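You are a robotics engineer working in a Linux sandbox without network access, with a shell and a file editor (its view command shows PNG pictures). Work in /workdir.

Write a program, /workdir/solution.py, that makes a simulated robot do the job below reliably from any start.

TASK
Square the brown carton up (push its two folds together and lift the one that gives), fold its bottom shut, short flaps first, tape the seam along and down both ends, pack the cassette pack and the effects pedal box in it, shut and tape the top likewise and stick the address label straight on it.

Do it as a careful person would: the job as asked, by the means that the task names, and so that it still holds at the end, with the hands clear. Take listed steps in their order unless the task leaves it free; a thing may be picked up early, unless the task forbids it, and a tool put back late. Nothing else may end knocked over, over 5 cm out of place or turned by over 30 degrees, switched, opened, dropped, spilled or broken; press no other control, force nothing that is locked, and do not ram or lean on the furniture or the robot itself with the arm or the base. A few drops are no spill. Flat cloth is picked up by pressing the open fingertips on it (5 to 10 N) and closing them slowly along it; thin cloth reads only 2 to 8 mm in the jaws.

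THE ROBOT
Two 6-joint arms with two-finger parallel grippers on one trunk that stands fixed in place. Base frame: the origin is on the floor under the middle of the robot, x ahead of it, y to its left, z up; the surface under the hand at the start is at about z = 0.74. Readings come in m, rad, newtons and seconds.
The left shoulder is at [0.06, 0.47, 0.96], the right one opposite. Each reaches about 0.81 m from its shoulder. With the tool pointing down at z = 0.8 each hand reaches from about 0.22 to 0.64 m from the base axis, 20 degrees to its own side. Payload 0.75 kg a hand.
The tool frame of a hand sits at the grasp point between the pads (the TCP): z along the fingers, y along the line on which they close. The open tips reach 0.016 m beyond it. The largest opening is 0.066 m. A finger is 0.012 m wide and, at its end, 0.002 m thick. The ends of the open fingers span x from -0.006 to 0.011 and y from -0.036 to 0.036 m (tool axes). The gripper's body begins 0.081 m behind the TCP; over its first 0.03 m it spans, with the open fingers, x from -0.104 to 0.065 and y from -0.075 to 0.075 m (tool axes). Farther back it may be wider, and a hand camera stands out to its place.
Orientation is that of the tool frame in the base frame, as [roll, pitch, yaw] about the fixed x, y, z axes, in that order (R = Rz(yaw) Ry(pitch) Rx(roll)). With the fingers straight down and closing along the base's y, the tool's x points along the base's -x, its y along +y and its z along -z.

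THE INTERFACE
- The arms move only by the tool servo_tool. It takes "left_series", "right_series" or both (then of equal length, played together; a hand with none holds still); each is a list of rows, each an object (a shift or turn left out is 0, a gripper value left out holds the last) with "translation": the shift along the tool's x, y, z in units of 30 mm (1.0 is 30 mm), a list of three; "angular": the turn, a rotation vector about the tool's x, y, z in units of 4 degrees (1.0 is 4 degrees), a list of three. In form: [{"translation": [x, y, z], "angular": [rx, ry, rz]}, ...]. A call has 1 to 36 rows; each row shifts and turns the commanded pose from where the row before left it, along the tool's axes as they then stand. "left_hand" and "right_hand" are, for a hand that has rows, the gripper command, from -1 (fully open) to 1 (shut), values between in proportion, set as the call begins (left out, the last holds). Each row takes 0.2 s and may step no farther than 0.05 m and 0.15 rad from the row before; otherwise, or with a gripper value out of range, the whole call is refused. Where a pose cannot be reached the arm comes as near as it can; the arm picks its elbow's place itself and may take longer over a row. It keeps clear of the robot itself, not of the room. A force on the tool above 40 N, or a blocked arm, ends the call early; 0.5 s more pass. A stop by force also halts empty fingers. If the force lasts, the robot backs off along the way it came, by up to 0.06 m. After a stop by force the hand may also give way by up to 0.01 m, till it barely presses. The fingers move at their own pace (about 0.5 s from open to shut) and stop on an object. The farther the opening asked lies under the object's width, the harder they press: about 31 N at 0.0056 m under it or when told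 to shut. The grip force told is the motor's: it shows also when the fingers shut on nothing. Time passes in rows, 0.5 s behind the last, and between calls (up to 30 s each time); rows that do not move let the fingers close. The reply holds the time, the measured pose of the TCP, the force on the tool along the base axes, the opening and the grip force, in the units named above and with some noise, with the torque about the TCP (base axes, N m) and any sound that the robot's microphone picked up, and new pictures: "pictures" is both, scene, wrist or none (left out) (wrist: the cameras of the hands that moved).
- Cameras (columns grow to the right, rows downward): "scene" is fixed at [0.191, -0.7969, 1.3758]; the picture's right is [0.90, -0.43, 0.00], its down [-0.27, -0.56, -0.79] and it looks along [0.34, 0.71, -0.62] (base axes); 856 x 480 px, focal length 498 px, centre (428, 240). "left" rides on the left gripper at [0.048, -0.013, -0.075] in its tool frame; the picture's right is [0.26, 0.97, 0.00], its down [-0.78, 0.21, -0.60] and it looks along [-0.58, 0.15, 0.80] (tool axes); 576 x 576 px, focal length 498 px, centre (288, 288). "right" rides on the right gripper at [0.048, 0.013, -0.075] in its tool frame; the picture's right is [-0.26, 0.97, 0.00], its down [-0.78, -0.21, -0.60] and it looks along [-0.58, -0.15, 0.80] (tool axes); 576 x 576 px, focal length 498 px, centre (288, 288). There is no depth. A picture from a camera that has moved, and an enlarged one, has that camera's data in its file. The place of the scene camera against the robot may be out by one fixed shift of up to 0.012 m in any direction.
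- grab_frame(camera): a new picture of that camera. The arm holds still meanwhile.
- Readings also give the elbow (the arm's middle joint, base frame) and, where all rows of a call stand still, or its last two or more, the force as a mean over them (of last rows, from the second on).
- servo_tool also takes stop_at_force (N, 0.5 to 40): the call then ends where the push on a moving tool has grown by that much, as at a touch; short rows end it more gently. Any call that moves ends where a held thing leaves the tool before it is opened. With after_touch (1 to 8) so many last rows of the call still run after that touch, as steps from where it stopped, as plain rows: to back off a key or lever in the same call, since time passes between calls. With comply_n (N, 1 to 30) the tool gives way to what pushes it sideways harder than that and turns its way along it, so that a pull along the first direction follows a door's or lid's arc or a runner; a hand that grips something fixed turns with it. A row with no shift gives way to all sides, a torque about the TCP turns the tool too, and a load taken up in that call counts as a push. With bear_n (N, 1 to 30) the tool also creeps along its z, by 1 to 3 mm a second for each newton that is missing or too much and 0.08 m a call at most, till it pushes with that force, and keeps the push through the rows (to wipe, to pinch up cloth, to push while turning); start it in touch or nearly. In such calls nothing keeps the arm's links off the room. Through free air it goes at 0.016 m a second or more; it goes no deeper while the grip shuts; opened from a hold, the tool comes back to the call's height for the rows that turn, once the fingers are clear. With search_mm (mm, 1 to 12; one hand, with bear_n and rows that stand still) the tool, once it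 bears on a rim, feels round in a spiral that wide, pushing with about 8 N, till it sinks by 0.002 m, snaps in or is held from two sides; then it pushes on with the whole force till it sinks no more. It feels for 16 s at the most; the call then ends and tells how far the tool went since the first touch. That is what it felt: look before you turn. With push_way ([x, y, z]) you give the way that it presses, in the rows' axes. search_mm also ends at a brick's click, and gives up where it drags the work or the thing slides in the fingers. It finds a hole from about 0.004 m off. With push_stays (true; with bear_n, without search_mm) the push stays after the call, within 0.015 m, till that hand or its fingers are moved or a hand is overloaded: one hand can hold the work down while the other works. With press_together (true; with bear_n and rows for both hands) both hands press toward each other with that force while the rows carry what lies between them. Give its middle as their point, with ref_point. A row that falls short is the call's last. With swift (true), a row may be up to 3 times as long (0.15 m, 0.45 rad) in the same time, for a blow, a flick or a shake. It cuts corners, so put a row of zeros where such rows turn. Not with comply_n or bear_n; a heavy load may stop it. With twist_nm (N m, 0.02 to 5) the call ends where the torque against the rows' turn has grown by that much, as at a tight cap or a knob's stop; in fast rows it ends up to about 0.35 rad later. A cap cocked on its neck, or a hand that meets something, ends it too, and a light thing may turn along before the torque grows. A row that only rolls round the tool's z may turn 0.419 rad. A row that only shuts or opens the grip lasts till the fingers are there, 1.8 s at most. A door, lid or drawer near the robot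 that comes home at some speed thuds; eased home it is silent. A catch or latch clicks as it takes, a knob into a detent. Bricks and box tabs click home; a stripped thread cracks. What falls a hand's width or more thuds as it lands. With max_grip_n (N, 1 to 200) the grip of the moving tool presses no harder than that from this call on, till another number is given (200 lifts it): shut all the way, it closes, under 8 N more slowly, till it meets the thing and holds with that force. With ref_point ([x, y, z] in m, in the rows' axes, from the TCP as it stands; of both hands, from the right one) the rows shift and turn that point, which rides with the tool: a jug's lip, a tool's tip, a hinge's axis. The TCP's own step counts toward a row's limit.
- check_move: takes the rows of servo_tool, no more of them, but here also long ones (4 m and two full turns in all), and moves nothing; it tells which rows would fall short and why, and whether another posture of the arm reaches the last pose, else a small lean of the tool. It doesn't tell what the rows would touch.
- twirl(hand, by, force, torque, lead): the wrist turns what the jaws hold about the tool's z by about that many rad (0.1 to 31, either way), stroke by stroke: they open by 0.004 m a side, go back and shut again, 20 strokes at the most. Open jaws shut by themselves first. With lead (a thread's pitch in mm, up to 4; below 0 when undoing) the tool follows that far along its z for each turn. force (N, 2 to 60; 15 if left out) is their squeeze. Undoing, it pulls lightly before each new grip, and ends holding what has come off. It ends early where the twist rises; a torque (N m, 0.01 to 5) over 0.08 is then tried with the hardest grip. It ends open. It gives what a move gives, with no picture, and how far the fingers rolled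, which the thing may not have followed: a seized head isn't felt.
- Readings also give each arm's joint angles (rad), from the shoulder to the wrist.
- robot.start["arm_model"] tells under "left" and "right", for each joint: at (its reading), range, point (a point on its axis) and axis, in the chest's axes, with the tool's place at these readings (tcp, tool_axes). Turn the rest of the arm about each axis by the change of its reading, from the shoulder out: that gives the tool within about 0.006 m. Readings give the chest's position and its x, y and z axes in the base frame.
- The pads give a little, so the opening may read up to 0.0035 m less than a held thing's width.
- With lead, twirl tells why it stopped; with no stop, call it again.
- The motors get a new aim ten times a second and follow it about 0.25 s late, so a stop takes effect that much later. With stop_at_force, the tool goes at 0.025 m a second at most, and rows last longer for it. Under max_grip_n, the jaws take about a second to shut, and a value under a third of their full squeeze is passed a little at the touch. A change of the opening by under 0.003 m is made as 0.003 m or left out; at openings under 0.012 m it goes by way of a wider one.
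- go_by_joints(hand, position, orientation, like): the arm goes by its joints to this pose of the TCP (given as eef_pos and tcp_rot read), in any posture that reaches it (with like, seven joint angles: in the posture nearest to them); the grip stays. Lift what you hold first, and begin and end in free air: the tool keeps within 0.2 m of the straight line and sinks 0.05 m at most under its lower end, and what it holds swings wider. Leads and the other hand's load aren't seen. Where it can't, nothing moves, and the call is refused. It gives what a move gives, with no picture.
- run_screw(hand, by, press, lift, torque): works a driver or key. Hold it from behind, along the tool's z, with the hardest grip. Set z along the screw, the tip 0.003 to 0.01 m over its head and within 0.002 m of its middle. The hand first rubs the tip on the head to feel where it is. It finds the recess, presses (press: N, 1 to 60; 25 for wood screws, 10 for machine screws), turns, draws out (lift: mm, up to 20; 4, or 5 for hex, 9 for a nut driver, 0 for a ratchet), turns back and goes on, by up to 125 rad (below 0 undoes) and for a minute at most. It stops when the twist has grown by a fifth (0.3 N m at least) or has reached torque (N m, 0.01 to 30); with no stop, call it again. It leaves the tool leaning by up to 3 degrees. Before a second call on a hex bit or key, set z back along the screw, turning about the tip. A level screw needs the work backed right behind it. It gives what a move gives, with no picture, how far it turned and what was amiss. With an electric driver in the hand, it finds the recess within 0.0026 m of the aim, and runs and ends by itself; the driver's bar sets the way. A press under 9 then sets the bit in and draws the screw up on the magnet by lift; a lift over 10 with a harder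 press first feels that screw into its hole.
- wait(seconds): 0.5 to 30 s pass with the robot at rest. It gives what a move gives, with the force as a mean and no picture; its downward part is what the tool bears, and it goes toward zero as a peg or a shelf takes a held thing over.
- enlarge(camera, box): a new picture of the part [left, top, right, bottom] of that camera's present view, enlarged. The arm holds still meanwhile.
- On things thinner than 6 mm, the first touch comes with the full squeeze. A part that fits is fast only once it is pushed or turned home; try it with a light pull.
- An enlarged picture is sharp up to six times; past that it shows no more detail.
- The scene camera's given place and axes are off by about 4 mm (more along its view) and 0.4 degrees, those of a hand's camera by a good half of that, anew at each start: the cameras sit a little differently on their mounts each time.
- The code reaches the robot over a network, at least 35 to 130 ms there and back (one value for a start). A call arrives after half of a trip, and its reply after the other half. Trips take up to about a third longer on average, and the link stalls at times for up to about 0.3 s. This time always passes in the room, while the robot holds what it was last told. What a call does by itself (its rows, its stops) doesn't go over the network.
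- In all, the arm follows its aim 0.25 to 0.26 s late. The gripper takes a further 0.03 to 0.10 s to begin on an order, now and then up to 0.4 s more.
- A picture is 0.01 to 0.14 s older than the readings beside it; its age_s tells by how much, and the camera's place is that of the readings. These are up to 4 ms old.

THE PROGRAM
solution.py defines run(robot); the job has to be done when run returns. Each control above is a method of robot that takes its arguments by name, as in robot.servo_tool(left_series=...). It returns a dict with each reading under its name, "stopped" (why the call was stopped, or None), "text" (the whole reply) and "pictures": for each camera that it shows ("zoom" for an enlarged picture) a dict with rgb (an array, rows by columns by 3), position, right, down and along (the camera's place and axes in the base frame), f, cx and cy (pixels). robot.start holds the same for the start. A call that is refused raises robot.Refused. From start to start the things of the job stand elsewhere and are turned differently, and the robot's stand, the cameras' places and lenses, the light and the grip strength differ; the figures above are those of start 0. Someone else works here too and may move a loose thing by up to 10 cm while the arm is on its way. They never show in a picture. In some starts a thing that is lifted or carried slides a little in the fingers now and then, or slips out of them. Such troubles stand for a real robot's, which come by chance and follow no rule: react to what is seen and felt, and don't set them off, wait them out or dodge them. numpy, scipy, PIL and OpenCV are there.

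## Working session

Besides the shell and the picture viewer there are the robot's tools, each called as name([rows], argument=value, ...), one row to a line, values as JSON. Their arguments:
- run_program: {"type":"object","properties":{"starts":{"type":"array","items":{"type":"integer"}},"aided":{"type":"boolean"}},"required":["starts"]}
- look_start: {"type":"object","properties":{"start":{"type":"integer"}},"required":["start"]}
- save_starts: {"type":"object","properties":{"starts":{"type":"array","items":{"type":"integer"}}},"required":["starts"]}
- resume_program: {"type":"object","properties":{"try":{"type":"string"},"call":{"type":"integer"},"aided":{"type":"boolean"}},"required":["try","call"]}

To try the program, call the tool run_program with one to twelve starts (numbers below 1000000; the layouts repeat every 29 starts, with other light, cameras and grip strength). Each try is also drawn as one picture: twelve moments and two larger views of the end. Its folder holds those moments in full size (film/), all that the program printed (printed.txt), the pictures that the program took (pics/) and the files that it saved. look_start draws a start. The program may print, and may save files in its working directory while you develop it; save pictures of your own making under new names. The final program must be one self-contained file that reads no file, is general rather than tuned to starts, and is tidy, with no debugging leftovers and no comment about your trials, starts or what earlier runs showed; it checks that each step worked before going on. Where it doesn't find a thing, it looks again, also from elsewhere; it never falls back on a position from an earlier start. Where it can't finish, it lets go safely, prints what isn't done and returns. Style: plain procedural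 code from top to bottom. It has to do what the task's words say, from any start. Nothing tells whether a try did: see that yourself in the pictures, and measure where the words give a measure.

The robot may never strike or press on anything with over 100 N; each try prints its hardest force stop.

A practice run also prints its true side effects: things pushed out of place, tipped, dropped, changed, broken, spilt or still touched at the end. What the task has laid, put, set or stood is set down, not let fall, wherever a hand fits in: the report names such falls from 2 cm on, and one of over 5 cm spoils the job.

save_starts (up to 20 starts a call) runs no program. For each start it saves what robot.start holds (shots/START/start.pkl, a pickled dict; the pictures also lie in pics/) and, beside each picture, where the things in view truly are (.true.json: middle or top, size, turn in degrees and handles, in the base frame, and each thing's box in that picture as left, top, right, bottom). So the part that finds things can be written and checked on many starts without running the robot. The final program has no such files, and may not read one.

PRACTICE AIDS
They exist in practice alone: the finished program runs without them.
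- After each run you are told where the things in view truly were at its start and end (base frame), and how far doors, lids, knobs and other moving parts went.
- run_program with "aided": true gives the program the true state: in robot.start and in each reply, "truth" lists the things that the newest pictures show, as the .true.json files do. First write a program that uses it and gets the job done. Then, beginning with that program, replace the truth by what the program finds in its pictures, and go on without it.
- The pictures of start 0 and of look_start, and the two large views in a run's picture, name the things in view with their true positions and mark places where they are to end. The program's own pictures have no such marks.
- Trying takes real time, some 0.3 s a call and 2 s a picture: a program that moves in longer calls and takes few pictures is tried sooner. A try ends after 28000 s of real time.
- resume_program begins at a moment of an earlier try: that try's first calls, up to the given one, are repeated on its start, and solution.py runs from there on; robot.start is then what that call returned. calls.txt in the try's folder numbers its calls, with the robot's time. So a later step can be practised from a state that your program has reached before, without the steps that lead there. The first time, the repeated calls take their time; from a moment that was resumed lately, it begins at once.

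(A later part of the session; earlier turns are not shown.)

```bash
cd /workdir; cat f/40_cal*; sed -n 1,200p f/50_find*
```

```text
# ---------------------------------------------------------------- calibration on the leaflet

LEAFLET_WIDTH, LEAFLET_HEIGHT, LEAFLET_SLOPE = 0.42, 0.3, 60


def leaflet_axes(pose):
    """The middle of the leaflet's foot and its axes: across, up the sheet and out of it."""
    back = heading(pose[2])
    across, up = np.cross(back, UP), back * cos(LEAFLET_SLOPE) + UP * sin(LEAFLET_SLOPE)
    return at_height(pose, TABLE), np.column_stack([across, up, np.cross(across, up)])


def find_leaflet(view):
    t = tints(view.rgb) - table_tint([view])
    white = (ramp(t[..., 1], -0.12, -0.22) * ramp(t[..., 2], -0.3, 0.1) - ramp(t[..., 1], -0.15, -0.05)).astype('f4')
    R, edge = leaflet_axes(vec(0, 0, 0))[1], LEAFLET_WIDTH / 2
    across, up = np.linspace(-edge + 0.02, edge - 0.02, 12), [0.02, 0.05, 0.08]
    marks = []
    for gap, sign in product((0.005, 0.02), (1, -1)):
        part = np.vstack([grid(across, [sign * gap], [0]), grid([sign * gap - edge, edge - sign * gap], up, [0])])
        marks.append((white, part @ R.T + UP * TABLE, sign / 4))
    pose, score = scan(view, marks, (0.5, -0.5, -35), (1.0, 0.2, 35))
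    if score < 0.35:
        raise Trouble('the leaflet was not found')
    return pose


def note_leaflet(pose):
    foot, R = leaflet_axes(pose)
    edge, level = LEAFLET_WIDTH / 2, turn(UP, pose[2])
    S.things['leaflet'] = [block(foot, R, (-edge, 0, -0.03), (edge, LEAFLET_HEIGHT + 0.01, 0.003)),
                           block(foot, level, (0.13, -edge, 0), (0.2, edge, 0.26))]


def leaflet_views(h, pose, count):
    """Pictures of the leaflet from postures that differ in every joint."""
    foot, R = leaflet_axes(pose)
    options = []
    for _ in range(1500):
        eye = S.rng.uniform((0.25, -0.45, 0.9), (0.58, 0.35, 1.2))
        target = foot + R @ S.rng.uniform((-0.08, 0.07, 0), (0.08, 0.18, 0))
        if 0.2 < norm(target - eye) < 0.55 and unit(eye - target) @ R[:, 2] > 0.55:
            options += [q for q in postures(h, *looking(h, eye, target, S.rng.uniform(0, 360)))
                        if slack(h, q) > 0.15 and abs(q[4]) > 0.15]
    options = vec(options)
    options = options[clearance(h, options) > S.gap]
    scaled = options / options.std(0) * vec(1.5, 1.5, 1.5, 1, 1, 0.7)
    chosen = [0]
    while len(chosen) < count:
        chosen.append(norm(scaled[:, None] - scaled[chosen]).min(1).argmax())
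    views, left = [], list(options[chosen])
    while left:
        q = left.pop(np.argmin([norm(q - S.q[h]) for q in left]))
        if route(h, q) is not None:
            travel(h, q)
            pause(0.6)
            views.append(raw_view(h))
    return views


def leaflet_features(view, pose):
    """Features of the leaflet as seen square on: places on the sheet, rays and descriptors."""
    foot, R = leaflet_axes(pose)
    across, up = np.meshgrid(np.arange(-0.25, 0.25, 0.0007), np.arange(-0.04, 0.34, 0.0007))
    sheet = foot + across[..., None] * R[:, 0] + up[..., None] * R[:, 1]
    pixels = project(view, sheet)
    grey = sample(cv2.cvtColor(view.rgb, cv2.COLOR_RGB2GRAY), pixels)
    grey = cv2.createCLAHE(2.0, (4, 4)).apply(grey)
    keys, descriptors = cv2.SIFT_create(1200).detectAndCompute(grey, inside(view, pixels, 8).astype(np.uint8))
    spots = vec([key.pt for key in keys]).reshape(-1, 2)
    rays = (sample(pixels.astype('f4'), spots) - view.middle) / view.f if keys else spots
    return spots * 0.0007, np.column_stack([rays, np.ones(len(rays))]), descriptors


def matching_rays(a, b):
    if min(len(a[0]), len(b[0])) < 20:
        return None
    pairs = [(m.queryIdx, m.trainIdx) for m, n in cv2.BFMatcher().knnMatch(a[2], b[2], 2)
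             if m.distance < 0.75 * n.distance and norm(a[0][m.queryIdx] - b[0][m.trainIdx]) < 0.15]
    if len(pairs) < 15:
        return None
    i, j = np.transpose(pairs)
    good = cv2.findHomography(a[0][i], b[0][j], cv2.RANSAC, 0.0012)[1][:, 0] > 0
    if good.sum() < max(14, 0.35 * len(pairs)):
        return None
    keep = S.rng.permutation(np.flatnonzero(good))[:40]
    return a[1][i[keep]], b[1][j[keep]]


def solve_calibration(views, pose):
    """Finds the joint offsets and camera errors with which all pictures of the leaflet agree."""
    features = [leaflet_features(view, pose) for view in views]
    links_found = [(i, j, matching_rays(features[i], features[j])) for i, j in combinations(range(len(views)), 2)]
    links_found = [link for link in links_found if link[2] is not None]
    for camera, need in ((LEFT, 8), (RIGHT, 8), (SCENE, 1)):
        if len({k for link in links_found for k in link[:2] if views[k].camera == camera}) < need:
            raise Trouble(f'the {camera} camera saw too little of the leaflet')
    first, second = (np.concatenate([[link[k]] * len(link[2][0]) for link in links_found]) for k in (0, 1))
    rays_first, rays_second = (np.vstack([link[2][k] for link in links_found]) for k in (0, 1))
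    foot, axes = leaflet_axes(pose)
    usual = np.r_[[0.04] * 12, ([0.003] * 3 + [0.004] * 3) * 2, [0.01] * 3, [0.007] * 3, 0.1, 0.1, 0.03]

    def unpack(x):
        x = x * usual
        return {LEFT: x[:6], RIGHT: x[6:12]}, {LEFT: x[12:18], RIGHT: x[18:24], SCENE: x[24:30]}, x[30:]

    def misses(x):
        offset, errors, (a, b, out) = unpack(x)
        p, R = (vec(part) for part in zip(*(true_pose(view, offset, errors) for view in views)))
        normal = axes @ vec(a, b, 1)
        rays = np.einsum('nij,nj->ni', R[first], rays_first)
        points = p[first] + rays * (((foot - p[first]) @ normal + out) / (rays @ normal))[:, None]
        d = np.einsum('nij,ni->nj', R[second], points - p[second])
        return (d[:, :2] / d[:, 2:] - rays_second[:, :2]).ravel() * 500

    x = np.zeros(len(usual))
    for scale in (30, 5, 1.5):
        weights = 0.15 / np.sqrt(1 + (misses(x) / scale) ** 2)
        x = least_squares(lambda y: np.r_[misses(y) * weights, y], x, max_nfev=8).x
    if np.median(np.abs(misses(x))) > 1.5:
        raise Trouble('the pictures of the leaflet do not agree')
    return unpack(x)[:2]


def calibrate():
    for h in HANDS:
        park(h)
    S.scene = raw_view(SCENE)
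    pose = find_leaflet(S.scene)
    note_leaflet(pose)
    foot, R = leaflet_axes(pose)
    views = [S.scene, raw_close_up(foot + R[:, 1] * 0.1, 0.17)]
    for attempt in range(2):
        for h in HANDS:
            views += leaflet_views(h, pose, 12)
            park(h)
        try:
            S.offset, S.camera_error = solve_calibration(views, pose)
            break
        except Trouble:
            if attempt:
                raise
    S.table_tint = {camera: table_tint([view for view in views if view.camera == camera]) for camera in S.camera_error}
    take_readings(S.reply)
    for h in HANDS:
        travel(h, S.rest[h])
    note_leaflet(find_leaflet(corrected(S.scene)))


def park(h):
    """Takes the arm aside, where it hides the least of the table from the scene camera."""
    if h not in S.rest:
        table = grid(np.arange(0.28, 0.8, 0.04), np.arange(-0.64, 0.34, 0.04), [TABLE + 0.04])
        options = [vec(-SIDE[h] * out, back, 1.75, 0, 1.35 - back, 0) for out in (-0.2, 0, 0.3, 0.6, 0.9)
                   for back in (-0.3, -0.1, 0.1)]

        def hides(q):
            centres, radii = arm_balls(h, q[None], WIDE)
            return behind_balls(S.scene.p, table, centres[0], radii + 0.015).sum() + 4 * abs(q[0]) + abs(q[1] + 0.1)
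        S.rest[h] = min(options, key=hides)
    if norm(S.q[h] - S.rest[h]) > 0.05:
        travel(h, S.rest[h])


def wake(robot):
    vars(S).clear()
    S.robot, S.rng = robot, np.random.default_rng(0)
    for name in 'q width goal sent force way trim bend carried load contact rest pose held gripped'.split():
        setattr(S, name, {})
    S.offset = {h: np.zeros(6) for h in HANDS}
    S.camera_error = {camera: np.zeros(6) for camera in (SCENE, LEFT, RIGHT)}
    S.things = {'unseen': [block(np.zeros(3), np.eye(3), (0.2, -0.9, 0), (1.1, 0.45, 0.82))],
                'wall': [block(np.zeros(3), np.eye(3), (0.95, -2, 0), (2, 2, 2))]}
    S.gap, S.over_fold, S.taped, S.heard = 0.04, 120, [], ''
    take_readings(robot.start)
    S.scene = view_of(robot.start['pictures'][SCENE], SCENE)
    for h in HANDS:
        take_up(h)
        aim_here(h)


# ---------------------------------------------------------------- the things on the table
# A thing that stands on the table has the pose (x, y, yaw).

CARTON, CASSETTE, PEDAL, LABEL, GUN = 'carton', 'cassette pack', 'effects pedal box', 'label', 'tape gun'
GOODS = {PEDAL: vec(0.105, 0.052, 0.048), CASSETTE: vec(0.112, 0.054, 0.070)}
COLOUR = {PEDAL: 'teal', CASSETTE: 'orange'}
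LABEL_LENGTH, LABEL_WIDTH, FEEDER_TOP = 0.114, 0.076, 0.815
LONG, SHORT, FLAP = 0.21, 0.15, 0.075                  # the carton's walls and flaps
ROLL, ROLLER, ROLLER_RADIUS = vec(0.0365, 0.01, 0), vec(0.1415, -0.051, 0), 0.0115
HANDLE = vec(-0.153, -0.03, -0.014), vec(-0.023, -0.004, 0.014)
GUN_HEIGHT = 0.769
GOOD_FIT = 0.12


def axes_of(pose, z=TABLE):
    return at_height(pose, z), about_axis(2, np.radians(pose[2]))


def boxes_of(name, pose):
    """The boxes that the arms keep clear of. The label points to its free end."""
    if name in GOODS:
        corners = [(GOODS[name] * vec(-0.5, -0.5, 0), GOODS[name] * vec(0.5, 0.5, 1))]
    elif name == LABEL:
        corners = [((-0.087, -0.061, 0), (0.035, 0.061, 0.073))]
    elif name == GUN:
        return gun_boxes(*axes_of(pose, GUN_HEIGHT))
    else:
        corners = [((-LONG / 2, -0.126, 0), (LONG / 2 + SHORT, 0.126, 0.009))]
    return [block(*axes_of(pose), low, high) for low, high in corners]


def gun_boxes(p, R):
    return [block(p, R, *corners) for corners in (HANDLE, ((-0.02, -0.05, -0.028), (0.085, 0.06, 0.028)),
                                                  ((0.085, -0.063, -0.028), (0.153, -0.005, 0.028)))]


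def circle(middle, radius, count):
    return middle + radius * vec([heading(a) for a in np.arange(count) * 360 / count])


def gun_model():
    handle = faces_of(block(np.zeros(3), np.eye(3), HANDLE[0] + 0.002, HANDLE[1] - 0.002))
    faces, lines = [handle], [outline(handle), outline(circle(ROLL + UP * 0.025, 0.038, 16))]
    for middle, radius, half, count in ((ROLL, 0.053, 0.024, 24), (ROLLER, ROLLER_RADIUS, 0.026, 8)):
        rim = circle(middle - UP * half, radius, count)
        lines += [outline(rim), outline(rim + 2 * half * UP)]
        caps = rim[(np.arange(count // 2)[:, None] + [0, 1, count // 2, count // 2 + 1]) % count]
        faces += [[face(a, b - a, 2 * half * UP) for a, b in outline(rim)], caps, caps + 2 * half * UP]
    return np.vstack(faces), np.vstack(lines)


def flat_model():
    """The upper layer of the flat carton: fold A is at -x, and fold C, which gives, at +x."""
    a, slot, c = -LONG / 2, SHORT - LONG / 2, LONG / 2 + SHORT
    lines = [[(a - 0.001, -0.047, 0.008), (a - 0.001, 0.047, 0.008)], [(c + 0.001, -0.05, 0.011), (c + 0.001, 0.05, 0.011)]]
    for side, (start, end, hinge, low, high) in product((1, -1), ((a + 0.003, slot - 0.003, 0.047, 0.008, 0.012),
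                                                                  (slot + 0.002, c - 0.002, 0.0505, 0.015, 0.011))):
        flap = face(vec(start, side * hinge, low), vec(end - start, 0, high - low), vec(0, side * FLAP, 0))
        lines += list(outline(flap)[1:])
    return face(vec(a, -0.125, 0), vec(c - a, 0, 0), vec(0, 0.25, 0))[None] + UP * TABLE, vec(lines) + UP * TABLE


def model_of(name):
    """The faces and lines of a thing that stands at (0, 0, 0)."""
    if name == GUN:
        return [part + UP * GUN_HEIGHT for part in gun_model()]
    if name == CARTON:
        return flat_model()
    if name == LABEL:
        faces = face(vec(-LABEL_LENGTH / 2, -LABEL_WIDTH / 2, FEEDER_TOP), vec(LABEL_LENGTH, 0, 0),
                     vec(0, LABEL_WIDTH, 0))[None]
    else:
        faces = faces_of(boxes_of(name, np.zeros(3))[0])
    return faces, outline(faces)


def shape_of(name):
    faces, lines = model_of(name)
    return lambda pose: (placed(faces, pose), placed(lines, pose))


def colour_maps(view):
    red, yellow, bright = np.moveaxis(tints(view.rgb) - S.table_tint[view.camera], -1, 0)
    pixel = view.f / max(norm(view.p - vec(0.5, -0.1, TABLE)), 0.35)
    dips = cv2.morphologyEx(bright.astype('f4'), cv2.MORPH_BLACKHAT, np.ones((2 * int(0.006 * pixel) + 1,) * 2))
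    brown = cv2.GaussianBlur(ramp(np.abs(red), 0.25, 0.12) * ramp(np.abs(yellow), 0.3, 0.15), (0, 0), 0.008 * pixel)
    maps = {'orange': ramp(red, 0.2, 0.32) * ramp(red, 0.8, 0.62) * ramp(yellow, -0.25, -0.12),
            'red': ramp(red, 0.4, 0.6) * ramp(yellow, -0.02, -0.15),
            'teal': ramp(red, -0.42, -0.56),
            'white': ramp(bright, 0.15, 0.4) * ramp(yellow, -0.1, -0.2),
            'dark': ramp(bright, -0.15, -0.4) * ramp(yellow, -0.15, -0.28) * ramp(red, 0.1, -0.05),
            'brown': brown,
            'table': ramp(yellow, -0.17, -0.08),
            'slot': 3 * cv2.GaussianBlur(ramp(dips, 0.1, 0.45) * ramp(brown, 0.4, 0.6), (0, 0), 0.004 * pixel)}
    return {colour: values.astype('f4') for colour, values in maps.items()}


def colour_marks(name):
    """Groups of points on and around a thing: (colour, points, weight of the group)."""
    if name in GOODS:
        colour, (a, b, c) = COLOUR[name], GOODS[name]
        body = grid(np.linspace(-0.46, 0.46, 6) * a, vec(-0.42, 0, 0.42) * b, TABLE + vec(0.1, 0.5, 0.95) * c)
        return [(colour, body, 1.3), (colour, circle(UP * (TABLE + c / 2), 0.09, 12), -0.7)]
    if name == LABEL:
        around = np.vstack([grid(np.linspace(-0.07, 0.01, 5), (-0.048, 0.048), [FEEDER_TOP]),
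                            grid([-0.068], np.linspace(-0.04, 0.04, 6), [FEEDER_TOP])])
        sheet = grid(np.linspace(-0.052, 0.052, 7), np.linspace(-0.034, 0.034, 5), [FEEDER_TOP])
        return [('white', sheet, 0.7), ('dark', around, 0.5), ('white', around, -0.5), ('dark', sheet, -0.3)]
    if name == GUN:
        handle = grid(np.linspace(-0.148, -0.028, 10), (-0.024, -0.01), [GUN_HEIGHT + 0.01])
        top = ROLL + UP * (GUN_HEIGHT + 0.025)
        return [('red', handle, 0.5), ('red', np.vstack([circle(top, 0.015, 4), circle(top, 0.032, 10)]), 0.5),
                ('red', circle(top, 0.047, 10), -0.4)]
    across, slot = np.r_[np.linspace(0.056, 0.12, 6), -np.linspace(0.056, 0.12, 6)], SHORT - LONG / 2
    beside = np.vstack([grid((slot - 0.02, slot + 0.02), across[::2], [TABLE + 0.012]),
                        grid([slot], (-0.15, -0.025, 0, 0.025, 0.15), [TABLE + 0.012])])
    sheet = grid(np.linspace(-0.09, 0.24, 5), (-0.11, 0, 0.11), [TABLE + 0.012])
    return [('slot', grid([slot], across, [TABLE + 0.012]), 0.8), ('slot', beside, -1), ('brown', sheet, 0.3)]


def colours(view):
    if not hasattr(view, 'colours'):
        view.colours = colour_maps(view)
    return view.colours


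def resembles(view, name, pose):
    """Whether what the picture shows of a thing at this pose has its colours. None if it shows too little."""
    marks = []
    for colour, points, weight in colour_marks(name):
        seen = visible(view, placed(points, pose), np.zeros((0, 4, 3)), name)
        if seen.mean() >= 0.3:
            marks.append((colours(view)[colour], points[seen], weight))
    if sum(weight for _, _, weight in marks if weight > 0) < 0.5:
        return None
    return match(view, marks, pose) / sum(weight for _, _, weight in marks if weight > 0) > 0.4


def spot(view, name, low=(0.2, -0.8, -180), high=(0.8, 0.42, 180)):
    """Searches a picture for a thing by its colours and then by its edges. None if it is not there."""
    def allowed(poses):
        points = poses * vec(1, 1, 0) + UP * (TABLE + 0.03)
        gaps = [box_distance(points, box) for other in (GUN, 'leaflet') if other != name
                for box in S.things.get(other, [])]
        return (np.min(gaps, 0) > 0.02) & (poses[:, 0] > S.near_edge) & (poses[:, 1] < S.left_edge)

    marks = [(colours(view)[colour], points, weight) for colour, points, weight in colour_marks(name)]
    guesses = [scan(view, marks, low, high, allowed)[0]]
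    if name in GOODS:
        guesses += [guesses[0] + vec(0, 0, by) for by in (-25, 25)]
    if name == CARTON:
        guesses.append(vec(*placed(vec([[2 * SHORT - LONG, 0, 0]]), guesses[0])[0, :2], wrap(guesses[0][2] + 180)))
    pose, _, quality = best_fit([view], shape_of(name), guesses, (0.008, 0.008, 6), name)
    return pose if quality > GOOD_FIT and resembles(view, name, pose) else None


def table_edges(view):
    """The x of the table's near edge and the y of its left edge."""
    def edge(places, points_at):
        shares = []
        for place in places:
            points = np.vstack([points_at(place + step) for step in (-0.02, -0.01, 0.01, 0.02)])
            pixels = project(view, points)
            seen = (inside(view, pixels) & ~behind_arms(view, points)).reshape(4, -1).all(0)
            table = sample(colours(view)['table'], pixels).reshape(4, -1)[:, seen]
            shares.append(vec(-1, -1, 1, 1) @ table.sum(1) / (seen.sum() + 3) / 2)
        return places[np.argmax(np.abs(shares))] if np.abs(shares).max() > 0.25 else None

    near = edge(np.arange(0.14, 0.4, 0.004), lambda x: grid([x], np.arange(-0.6, 0.2, 0.02), [TABLE]))
    left = edge(np.arange(0.2, 0.5, 0.004), lambda y: grid(np.arange(0.36, 0.9, 0.015), [y], [TABLE]))
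    return near or 0.3, left or 0.3


def note(name, pose):
    S.pose[name], S.things[name] = vec(pose), boxes_of(name, pose)


def is_free(h):
    return not len(S.carried[h]) and not S.force[h].any()


def view_from(h, target, way, far=0.3):
    """Takes the hand's camera to a place that lies this way from the target. None if it cannot get there."""
    options = [q for _ in range(300)
               for q in postures(h, *looking(h, target + unit(unit(way) + S.rng.normal(0, 0.2, 3)) * far, target,
                                             S.rng.uniform(0, 360))) if slack(h, q) > 0.15]
    for q in sorted(options, key=lambda q: norm(q - S.q[h]))[:80]:
        if clearance(h, q, width=WIDE)[0] > S.gap + 0.01 and route(h, q) is not None:
            travel(h, q)
            grip(h, WIDE)
            return picture(h)
    return None


def table_views(first):
    """Pictures of the table, one after the other: from the scene camera, then from the free hands."""
    yield first
    free = [h for h in HANDS if is_free(h)]
    for h in free:
        park(h)
```

```bash
cd /workdir; sed -n 201,400p f/50_find*; cat f/55_poses*
```

```text
    yield picture(SCENE)
    for h, x, y in ((RIGHT, 0.48, -0.55), (LEFT, 0.5, 0.15), (RIGHT, 0.48, -0.2), (LEFT, 0.38, 0.05),
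                    (LEFT, 0.6, 0.25), (RIGHT, 0.4, -0.68), (RIGHT, 0.6, -0.45)):
        view = view_from(h, vec(x, y, TABLE), UP, 0.42) if h in free else None
        if view:
            yield view
            park(h)


def locate(name, first=None):
    """Searches the whole table for a thing."""
    for view in table_views(first or picture(SCENE)):
        pose = spot(view, name)
        if pose is not None:
            return note(name, pose)
    raise Trouble(f'the {name} was not found')


def look_again(name, *hands):
    """Brings a thing's pose up to date from close by, and searches for the thing if it has gone."""
    def refit(guess, spread):
        pose, score, quality = fit(views, shape_of(name), guess, spread, name)
        verdicts = [resembles(view, name, pose) for view in views]
        agreed = any(verdicts) or all(verdict is None for verdict in verdicts)
        return score * agreed, quality * agreed, pose

    before, span = S.pose[name], vec(0.13, 0.13, 180)
    views = [picture(h) for h in hands] + [close_up(S.things[name][0][0], 0.25 if name in (CARTON, GUN) else 0.16)]
    found = [refit(before, (0.006, 0.006, 4))]
    if found[0][1] < 2 * GOOD_FIT:
        spotted = [spot(view, name, before - span, before + span) for view in views]
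        found += [refit(pose, (0.003, 0.003, 2)) for pose in spotted if pose is not None]
    _, quality, pose = max(found, key=lambda option: option[0])
    if quality > (GOOD_FIT if name == CARTON else 1.5 * GOOD_FIT):
        return note(name, pose)
    for h in hands:
        back_off(h)
    locate(name)


def back_off(h, by=0.06, along=0.5):
    """Draws the hand back along its fingers and up, if it has room for that."""
    p, R = aim(h)
    for share in (along, 0.5, 0.2, 0):
        way = unit(UP * (1 - share) - R[:, 2] * share)
        plan = follow(h, S.goal[h], line((p, R), (p + way * by, R), 0.012, 6))
        if way[2] > -0.05 and plan is not None and clearance(h, plan[-1], [*S.things, 'arm', 'table'])[0] > 0.004:
            move(h, (p + way * by, R), step=0.012)
            return True
    return False


def survey():
    view = picture(SCENE)
    S.near_edge, S.left_edge = table_edges(view)
    for name in (GUN, CARTON, LABEL, *GOODS):
        locate(name, view)
    del S.things['unseen']
    S.gap = 0.02


# ---------------------------------------------------------------- the opened carton
# Lying on its side, it has the pose (x, y, yaw, opening angle). Standing, it has the pose
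# (x, y, yaw, shear, and the angles of its four upper flaps), and its rim is at S.rim.
# It then has the axes d (from end B to end A) and f (from the near wall to the far one).

NEAR, END_A, FAR, END_B = 4, 5, 6, 7
HALF_LONG, HALF_SHORT, END = 0.1067, 0.0767, 0.1085     # to the hinges, and to the outside of an end
BOARD = 0.0035
BOTTOM_UP, UPRIGHT, FLOOR = 0.913, 0.8395, 0.748


def tube(corners, axis, angles, lower_flaps):
    faces = []
    for (a, b), hinge, angle in zip(outline(vec(corners)), (0.0505, 0.047) * 2, angles):
        along = unit(b - a)
        inward = np.cross(axis, along)
        inward = inward * np.sign(inward @ (np.mean(corners, 0) - a))
        a2, width = a + along * 0.004, b - a - along * 0.008
        faces += [face(a - axis * 0.0505, b - a, axis * (0.0505 + hinge)),
                  face(a2 + axis * hinge - (inward * cos(angle) - axis * sin(angle)) * 0.001 * sin(angle), width,
                       FLAP * (axis * cos(angle) + inward * sin(angle)))]
        if lower_flaps:
            faces.append(face(a2 - axis * hinge, width, -axis * FLAP))
    faces = vec(faces)
    per_wall = faces.reshape(4, -1, 4, 3)
    lines = [outline(per_wall[:, 0])[k::4] for k in ((1,) if lower_flaps else (0, 1))]
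    return faces, np.vstack(lines + [outline(per_wall[:, 1:])[k::4] for k in (1, 2, 3)] + [outline(per_wall[:, 1])[::4]])


def lying(pose):
    o, R = axes_of(pose, TABLE + 0.001)
    u, wall = R[:, 0] * (LONG / 2 + 0.002), (R[:, 0] * cos(pose[3]) + UP * sin(pose[3])) * (SHORT + 0.005)
    return tube([o - u, o + u, o + u + wall, o - u + wall], -R[:, 1], [0] * 4, True)


def standing(pose):
    c, d = at_height(pose, S.rim - 0.047), heading(pose[2]) * (HALF_LONG + 0.001)
    f = heading(pose[2] - 90 + pose[3]) * (HALF_SHORT + 0.001)
    return tube([c - d - f, c + d - f, c + d + f, c - d + f], UP, pose[4:], S.rim == BOTTOM_UP)


def note_carton(pose):
    S.pose[CARTON] = pose = vec(pose)
    o, R = axes_of(pose)
    points = ((lying if len(pose) == 4 else standing)(pose)[0].reshape(-1, 3) - o) @ R
    S.things[CARTON] = [block(o, R, points.min(0) - 0.001, points.max(0) + 0.003)]
    if len(pose) > 4:
        S.c, S.d, S.f = at_height(pose, S.rim), R[:, 0], -R[:, 1]


def on_carton(s, w, z):
    """A place along d, along f and above the rim."""
    return S.c + S.d * s + S.f * w + UP * z


def is_taped():
    return len(S.pose[CARTON]) > 4 and S.rim in S.taped


def look_at_carton(*hands, expect=None):
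    """Brings the opened carton's pose up to date. expect gives the angles that should have changed."""
    guess = S.pose[CARTON].copy()
    shape, spread = (lying, vec(0.006, 0.006, 3, 4)) if len(guess) == 4 else (standing, vec(0.006, 0.006, 3, 1, *[3] * 4))
    if is_taped():
        spread[4:] = 0.001
    for k, angle in (expect or {}).items():
        guess[k] = angle
    views = [picture(h) for h in hands] + [close_up(S.things[CARTON][0][0], 0.23)]
    near = [guess] + [guess + np.pad(by, (0, len(guess) - 3)) for by in grid((-0.015, 0.015), (-0.015, 0.015), [0])]
    pose, _, quality = best_fit(views, shape, near, spread, CARTON)
    if quality < GOOD_FIT:
        around = grid(*[np.linspace(-0.1, 0.1, 9)] * 2, (-12, 0, 12))
        pose, _, quality = best_fit(views, shape, guess + np.pad(around, ((0, 0), (0, len(guess) - 3))), spread, CARTON)
    for h in HANDS:
        view = view_from(h, S.things[CARTON][0][0], UP, 0.4) if quality < GOOD_FIT and is_free(h) else None
        if view:
            views.append(view)
            pose, _, quality = best_fit([view], shape, guess + np.pad(around, ((0, 0), (0, len(guess) - 3))), spread, CARTON)
    if quality < GOOD_FIT:
        raise Trouble('the carton was not found')
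    for k in expect or {}:
        tries = [np.r_[pose[:k], angle, pose[k + 1:]] for angle in np.arange(2, 125, 12)]
        freed = np.where(np.arange(len(pose)) == k, 4, spread / 4)
        expected, other = fit(views, shape, pose, freed, CARTON), best_fit(views, shape, tries, freed, CARTON)
        pose = other[0] if other[1] > expected[1] + 2 else expected[0]
    note_carton(fit(views, shape, pose, spread / 2, CARTON)[0] if expect else pose)
    return S.pose[CARTON]


def carton_views(point, way):
    """Pictures of a place on the carton that faces this way: from the scene camera, then from the free hands."""
    if unit(corrected(S.scene).p - point) @ way > 0.3:
        yield close_up(point, 0.15)
    for h in sorted(HANDS, key=lambda h: norm(point + way - SHOULDER[h])):
        view = view_from(h, point, way + 0.7 * UP, 0.28) if is_free(h) else None
        if view:
            yield view


def sight_of(points, way):
    """A picture that shows most of these points on the carton, and which of them it shows."""
    for view in carton_views(points.mean(0), way):
        seen = visible(view, points, standing(S.pose[CARTON])[0], CARTON)
        if seen.mean() > 0.7:
            return view, seen
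    raise Trouble('no camera can see that part of the carton')


def patch(s, w, z):
    return vec([on_carton(*point) for point in product(s, w, z)])


def is_packed(name):
    """Whether the colour of one of the goods shows inside the carton."""
    top = FLOOR + GOODS[name][2] - S.rim
    points = patch(np.linspace(-0.09, 0.09, 19), np.linspace(-0.06, 0.06, 13), [top])
    view, seen = sight_of(points, UP)
    return sample(colours(view)[COLOUR[name]], project(view, points[seen])).sum() > 12


def tape_share(points, way):
    """How much of a line of points on the carton is yellower than the card on both sides of it."""
    rows = vec([points + S.f * w for w in (-0.045, 0, 0.045)])
    view, seen = sight_of(rows.reshape(-1, 3), way)
    seen, yellow = seen.reshape(3, -1), sample(tints(view.rgb)[..., 1], project(view, rows))
    return (yellow[1][seen[1]] > np.median(yellow[::2][seen[::2]]) + 0.15).mean()


def tape_shares():
    """How much tape there is along the seam and down each end."""
    along, down = np.linspace(-0.095, 0.095, 12), np.linspace(-0.03, -0.008, 5)
    shares = [tape_share(patch(along, (-0.008, 0.008), [TOP]), UP)]
    return shares + [tape_share(patch([END * side], (-0.008, 0.008), down), S.d * side) for side in (1, -1)]
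# ---------------------------------------------------------------- poses of the hands at the lying carton

def pinning(pose, inward, z):
    """The left fingertips at the near edge of the lowest flap."""
    o, (u, v, _) = axes_of(pose)[0], axes_of(pose)[1].T
    side = -unit(v + 0.35 * u)
    return poised(o + u * 0.025 + v * (inward - 0.1255) + UP * z, frame(lean(side, 46), np.cross(UP, side)))


def lifting(pose, angle, radius=0.135):
    """The right hand, open round fold C, with its lower fingertip on the wall that swings up."""
    o, (u, v, _) = axes_of(pose)[0], axes_of(pose)[1].T
    tip = o + u * LONG / 2 - v * 0.02 + radius * (u * cos(angle) + UP * sin(angle))
    return poised(tip + UP * 0.001, frame(lean(u, 50), -v), y=-0.034)


def lifting_arc(pose, start, end):
    return [lifting(pose, angle) for angle in np.linspace(start, end, 2 + int(abs(end - start) / 8))]


def sliding(start, end):
    """Poses of the flat carton on its way to another one. It shifts first and turns later."""
    def middle(pose):
        return heading(pose[2])[:2] * SHORT / 2

    a, b = start[:2] + middle(start), end[:2] + middle(end)
    poses = [vec(*(a + (b - a) * t * (2 - t)), start[2] + wrap(end[2] - start[2]) * t) for t in np.linspace(0, 1, 8)]
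    return [pose - np.r_[middle(pose), 0] for pose in poses]


def dragging(pose, roll, z=0.0, force=0.0):
    """The right hand's open fingertips on the middle of the flat carton."""
    middle = at_height(pose, TABLE + 2 * BOARD + z) + heading(pose[2]) * SHORT / 2
    return (*poised(middle, frame(-UP, heading(pose[2] + roll))), -UP * force)


def dragging_way(start, end, roll):
    return [dragging(start, roll, 0.05), *(dragging(pose, roll, 0, 8) for pose in sliding(start, end))]


def raising(pose, site):
    """The right hand pinches the upper wall of the squared carton and stands it at the site, bottom up."""
    o, (u, v, _) = axes_of(pose)[0], axes_of(pose)[1].T
    half, level = (u * cos(pose[3]) + UP * sin(pose[3])) * HALF_SHORT, frame(v, u)
    middle = o + UP * BOARD / 2 + half
    poses = [(middle + half - v * back + UP * z, turn(-u, pitch) @ level)
             for back, z, pitch in ((0.16, 0.025, 12), (0.13, 0, 6), (0.09, 0, 0), (0.058, 0, 0))]
    for t in np.r_[np.linspace(0, 1, 11), 1]:
        tilt = 90 * min(1.25 * t, 1)
        Q = turn(UP, wrap(site[2] - pose[2]) * t) @ turn(-u, tilt)
        over = middle + (at_height(site, 0) - middle) * t + heading(-120) * 0.075 * sin(180 * t)
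        z = TABLE + 0.1255 * sin(tilt) + 0.0785 * cos(tilt) + 0.02 * (len(poses) < 15) + 0.025 * sin(180 * t)
        poses.append((at_height(over, z) + Q @ (half - v * 0.058), Q @ level))
    return poses


# ---------------------------------------------------------------- poses of the hands at the standing carton

TOP = 0.005                # the outside of the shut long flaps, above the rim
FLAP_SIDE = {NEAR: -1, FAR: 1}
CREASE = [(-0.055, 0.09, 35), (-0.02, 0.062, 35), (0.005, 0.062, 35), (0.02, 0.057, 35), (0.042, 0.04, 25),
          (0.048, 0, 22), (0.05, -0.03, 22)]
POKE = [(-0.05, 0.11), (-0.02, 0.062), (0.005, 0.062), (0.025, 0.057), (0.045, 0.038), (0.055, 0.01), (0.055, -0.01)]
UNPOKE = [(0.05, 0.005), (0.03, 0.02), (-0.005, 0.04), (-0.04, 0.06)]
SWING = 78
TAPE_EXIT = [(0.15, 0.03, 55), (0.09, 0.06, 58), (-0.04, 0.1, 70)]


def astride(wall, z, flap_angle=0.0):
    """The right hand astride the near wall or end B or, higher up, astride its flap."""
    inward = np.clip(z, 0, FLAP) * sin(flap_angle)
    if wall == NEAR:
        return poised(on_carton(-0.045, inward - HALF_SHORT, z), frame(-UP, S.d))
    return poised(on_carton(inward - HALF_LONG, 0.012, z), frame(-UP, -S.f))


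def creasing(inward, z, slant, opening=WIDE):
    """The left hand astride end A, with its inner fingertip at this place."""
    return poised(on_carton(HALF_LONG - inward, -0.037, z), frame(lean(S.d, slant), S.f), y=opening / 2)


def pinching(flap, inward, out, angle=None):
    """The left hand on a long flap, from end A."""
    hinge = on_carton(HALF_LONG - inward, FLAP_SIDE[flap] * HALF_SHORT, BOARD)
    upright = poised(hinge + UP * out, frame(lean(S.d, 80), -UP))
    return turned(upright, hinge, -FLAP_SIDE[flap] * S.d, S.pose[CARTON][flap] if angle is None else angle)


def swinging(flap, start, end):
    return [pinching(flap, 0.03, 0.057, angle) for angle in np.linspace(start, end, 2 + int(abs(end - start) / 8))]


def poking(inward, z):
    """The right hand's shut fingertips over end B."""
    side = unit(-S.d - S.f * np.clip((0.045 - inward) * 7, 0, 0.6))
    return poised(on_carton(inward - HALF_LONG, -0.012, z), frame(lean(side, 50), -UP))


def holding(s, z):
    """The left hand with a fingertip on each long flap."""
    return poised(on_carton(s, 0, TOP + z), frame(lean(S.d, 46), -UP), x=0.008)


def steadying(out, z):
    """The left hand's shut fingertips on the far long flap, beside the tape's way."""
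    side = unit(S.d + S.f)
    return poised(on_carton(0.05, 0.042, TOP + 0.001 + z) + side * out, frame(lean(side, 58), -UP))


def gun_grip(pose, z=0.0, back=0.0, cant=0.0):
    """The right hand on the gun's handle. Higher up, it may be drawn back by a share of the height."""
    p, R = axes_of(pose, GUN_HEIGHT + z)
    return (p + R @ vec(-0.043 - back * max(z - 0.03, 0), -0.017, -0.004),
            turn(R[:, 0], cant) @ frame(lean(-R[:, 0], 40), R[:, 0]))


def with_gun(p, R, force=NO_FORCE):
    """The hand's pose that puts the gun at this place."""
    hand = R @ S.gun[1].T
    return p - hand @ S.gun[0], hand, force


def taping(s, z, rise, along=0.0, up=0.0):
    """The gun's roller at s and z over the seam, with the handle rising toward end A, and a force."""
    R = frame(-S.f, -S.d * cos(rise) - UP * sin(rise))
    return with_gun(on_carton(s, 0, TOP + z) - R @ ROLLER, R, S.d * along + UP * up)


def tape_way():
    at, r = END + ROLLER_RADIUS, ROLLER_RADIUS
    return [taping(*key) for key in ((-0.17, 0.05, 80), (-0.15, -0.02, 110), (-at, -0.055, 125), (-at, -0.01, 125),
                                     (-0.098, 0.02, 80), (0.01, r, 70), (0.098, r, 45), (at + 0.012, 0.012, 38),
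                                     (at, -0.055, 25), (at, -0.055, 55), (0.148, -0.065, 55), *TAPE_EXIT)]


def clamping(h, middle, yaw, roll, gap=0.0, force=0.0):
    """The hands on the two ends: the right one is the pivot, and the left one rolls the carton."""
    d = heading(yaw)
    if h == LEFT:
        across = turn(d, roll - 25) @ UP
        R = frame(-d * cos(6 * across[2]) - across * sin(6 * across[2]), across)
    else:
        side = unit(UP - np.cross(d, UP))
        R = frame(d * cos(33) - side * sin(33), np.cross(d, side) * -np.sign(np.cross(d, side)[2]))
    return (*poised(middle - SIDE[h] * d * (END + gap + 0.001), R, x=0.001), SIDE[h] * d * force)


def flip_keys(pose, site):
    """The middle (x, y, z), yaw, roll, gap and force of the clamp that turns the carton over."""
    here, there, yaw = pose[:2], site[:2], pose[2] + wrap(site[2] - pose[2])
    return [*((*here, 0.848, pose[2], 0, gap, force) for gap, force in ((0.03, 0), (0.012, 0), (0, 0), (0, 10))),
            (*here, 0.88, pose[2], 0, 0, 10), *((*there, 0.91, yaw, roll, 0, 10) for roll in range(0, -181, -20)),
            *((*there, 0.8105, yaw, -180, gap, force) for gap, force in ((0, 10), (0, 0), (0.02, 0)))]


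def flip_poses(h, keys):
    return [clamping(h, vec(key[:3]), *key[3:]) for key in keys]


LOAD_GRIP, LOAD_LIFT = {PEDAL: 0.047, CASSETTE: 0.066}, 0.225
LOAD_WAY = {PEDAL: [(-0.055, 0.19, 19, 15), (-0.062, 0.04, 19, 15), (-0.062, 0.012, 19, 27), (-0.062, 0.001, 19, 27)],
            CASSETTE: [(0.008, 0.19, 0, 15), (0.008, 0.03, 0, 15), (0.008, 0.006, 0, 27), (-0.003, 0.006, 0, 27),
                       (-0.003, -0.001, 0, 27)]}


def loading_grip(name, pose, z=0.0):
    """The right hand on one of the goods. It leans toward the robot, and more so high up."""
    u = heading(pose[2]) * np.sign(heading(pose[2]) @ S.f)
    return at_height(pose, TABLE + LOAD_GRIP[name] + z) + u * 0.02, frame(lean(-u, 27 + 20 * (z > 0.1)), -UP)


def loading(name, s, z, tilt, slant):
    """One of the goods over the carton's floor, tilted about a lower edge so that the hand fits in."""
    edge = at_height(on_carton(s, 0.035, 0), FLOOR + z) + S.d * np.sign(tilt) * GOODS[name][1] / 2
    level = at_height(on_carton(s, 0.035, 0), FLOOR + z + LOAD_GRIP[name]), frame(lean(-S.f, slant), -UP)
    return turned(level, edge, -S.f, tilt)


def loading_way(name):
    return [loading(name, *key) for key in LOAD_WAY[name]]


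def carrying(name, pose, z, by, slant, cant=0.0):
    """A hand on the top of one of the goods, leaning along it and across it. A far lean has the camera below."""
    u = heading(pose[2] + by)
    p = at_height(pose, TABLE + GOODS[name][2] - 0.015 + z) + u * 0.02 * sin(slant)
    return p, turn(u, cant) @ frame(lean(u, slant), u * np.sign(slant - 30))


LABEL_SIDE = -0.034
LAY = [(0.03, 0.11), (0.027, 0.07), (0.027, 0.055), (0.035, 0.035), (0.041, 0.02), (0.043, 0.01)]


def label_grip(point, along, pitch, skew):
    """The left hand on the label's free end, from where the label runs along this way."""
    R = frame(lean(-along, 90 - pitch), np.cross(UP, along))
    return poised(point, R @ turn(vec(0, 1, 0), skew))


def peeling(pose, skew):
    along = -heading(pose[2])
    end = at_height(pose, FEEDER_TOP) - along * (LABEL_LENGTH / 2 - 0.013)
    return [label_grip(end - along * back + UP * z, along, 15, skew)
            for back, z in ((0.05, 0.05), (0.03, 0), (0, 0), (0.01, 0.003), (0.03, 0.01), (0.06, 0.02), (0.11, 0.04),
                            (0.11, 0.14))]


def laying(s, z, skew):
    return label_grip(on_carton(s, LABEL_SIDE, TOP + z), -S.d, 25, skew)


def dabbing(s, z):
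    """The right hand's half open fingertips on the label."""
    return poised(on_carton(s, LABEL_SIDE, TOP + z), frame(lean(-S.d, 8), -S.d))
```

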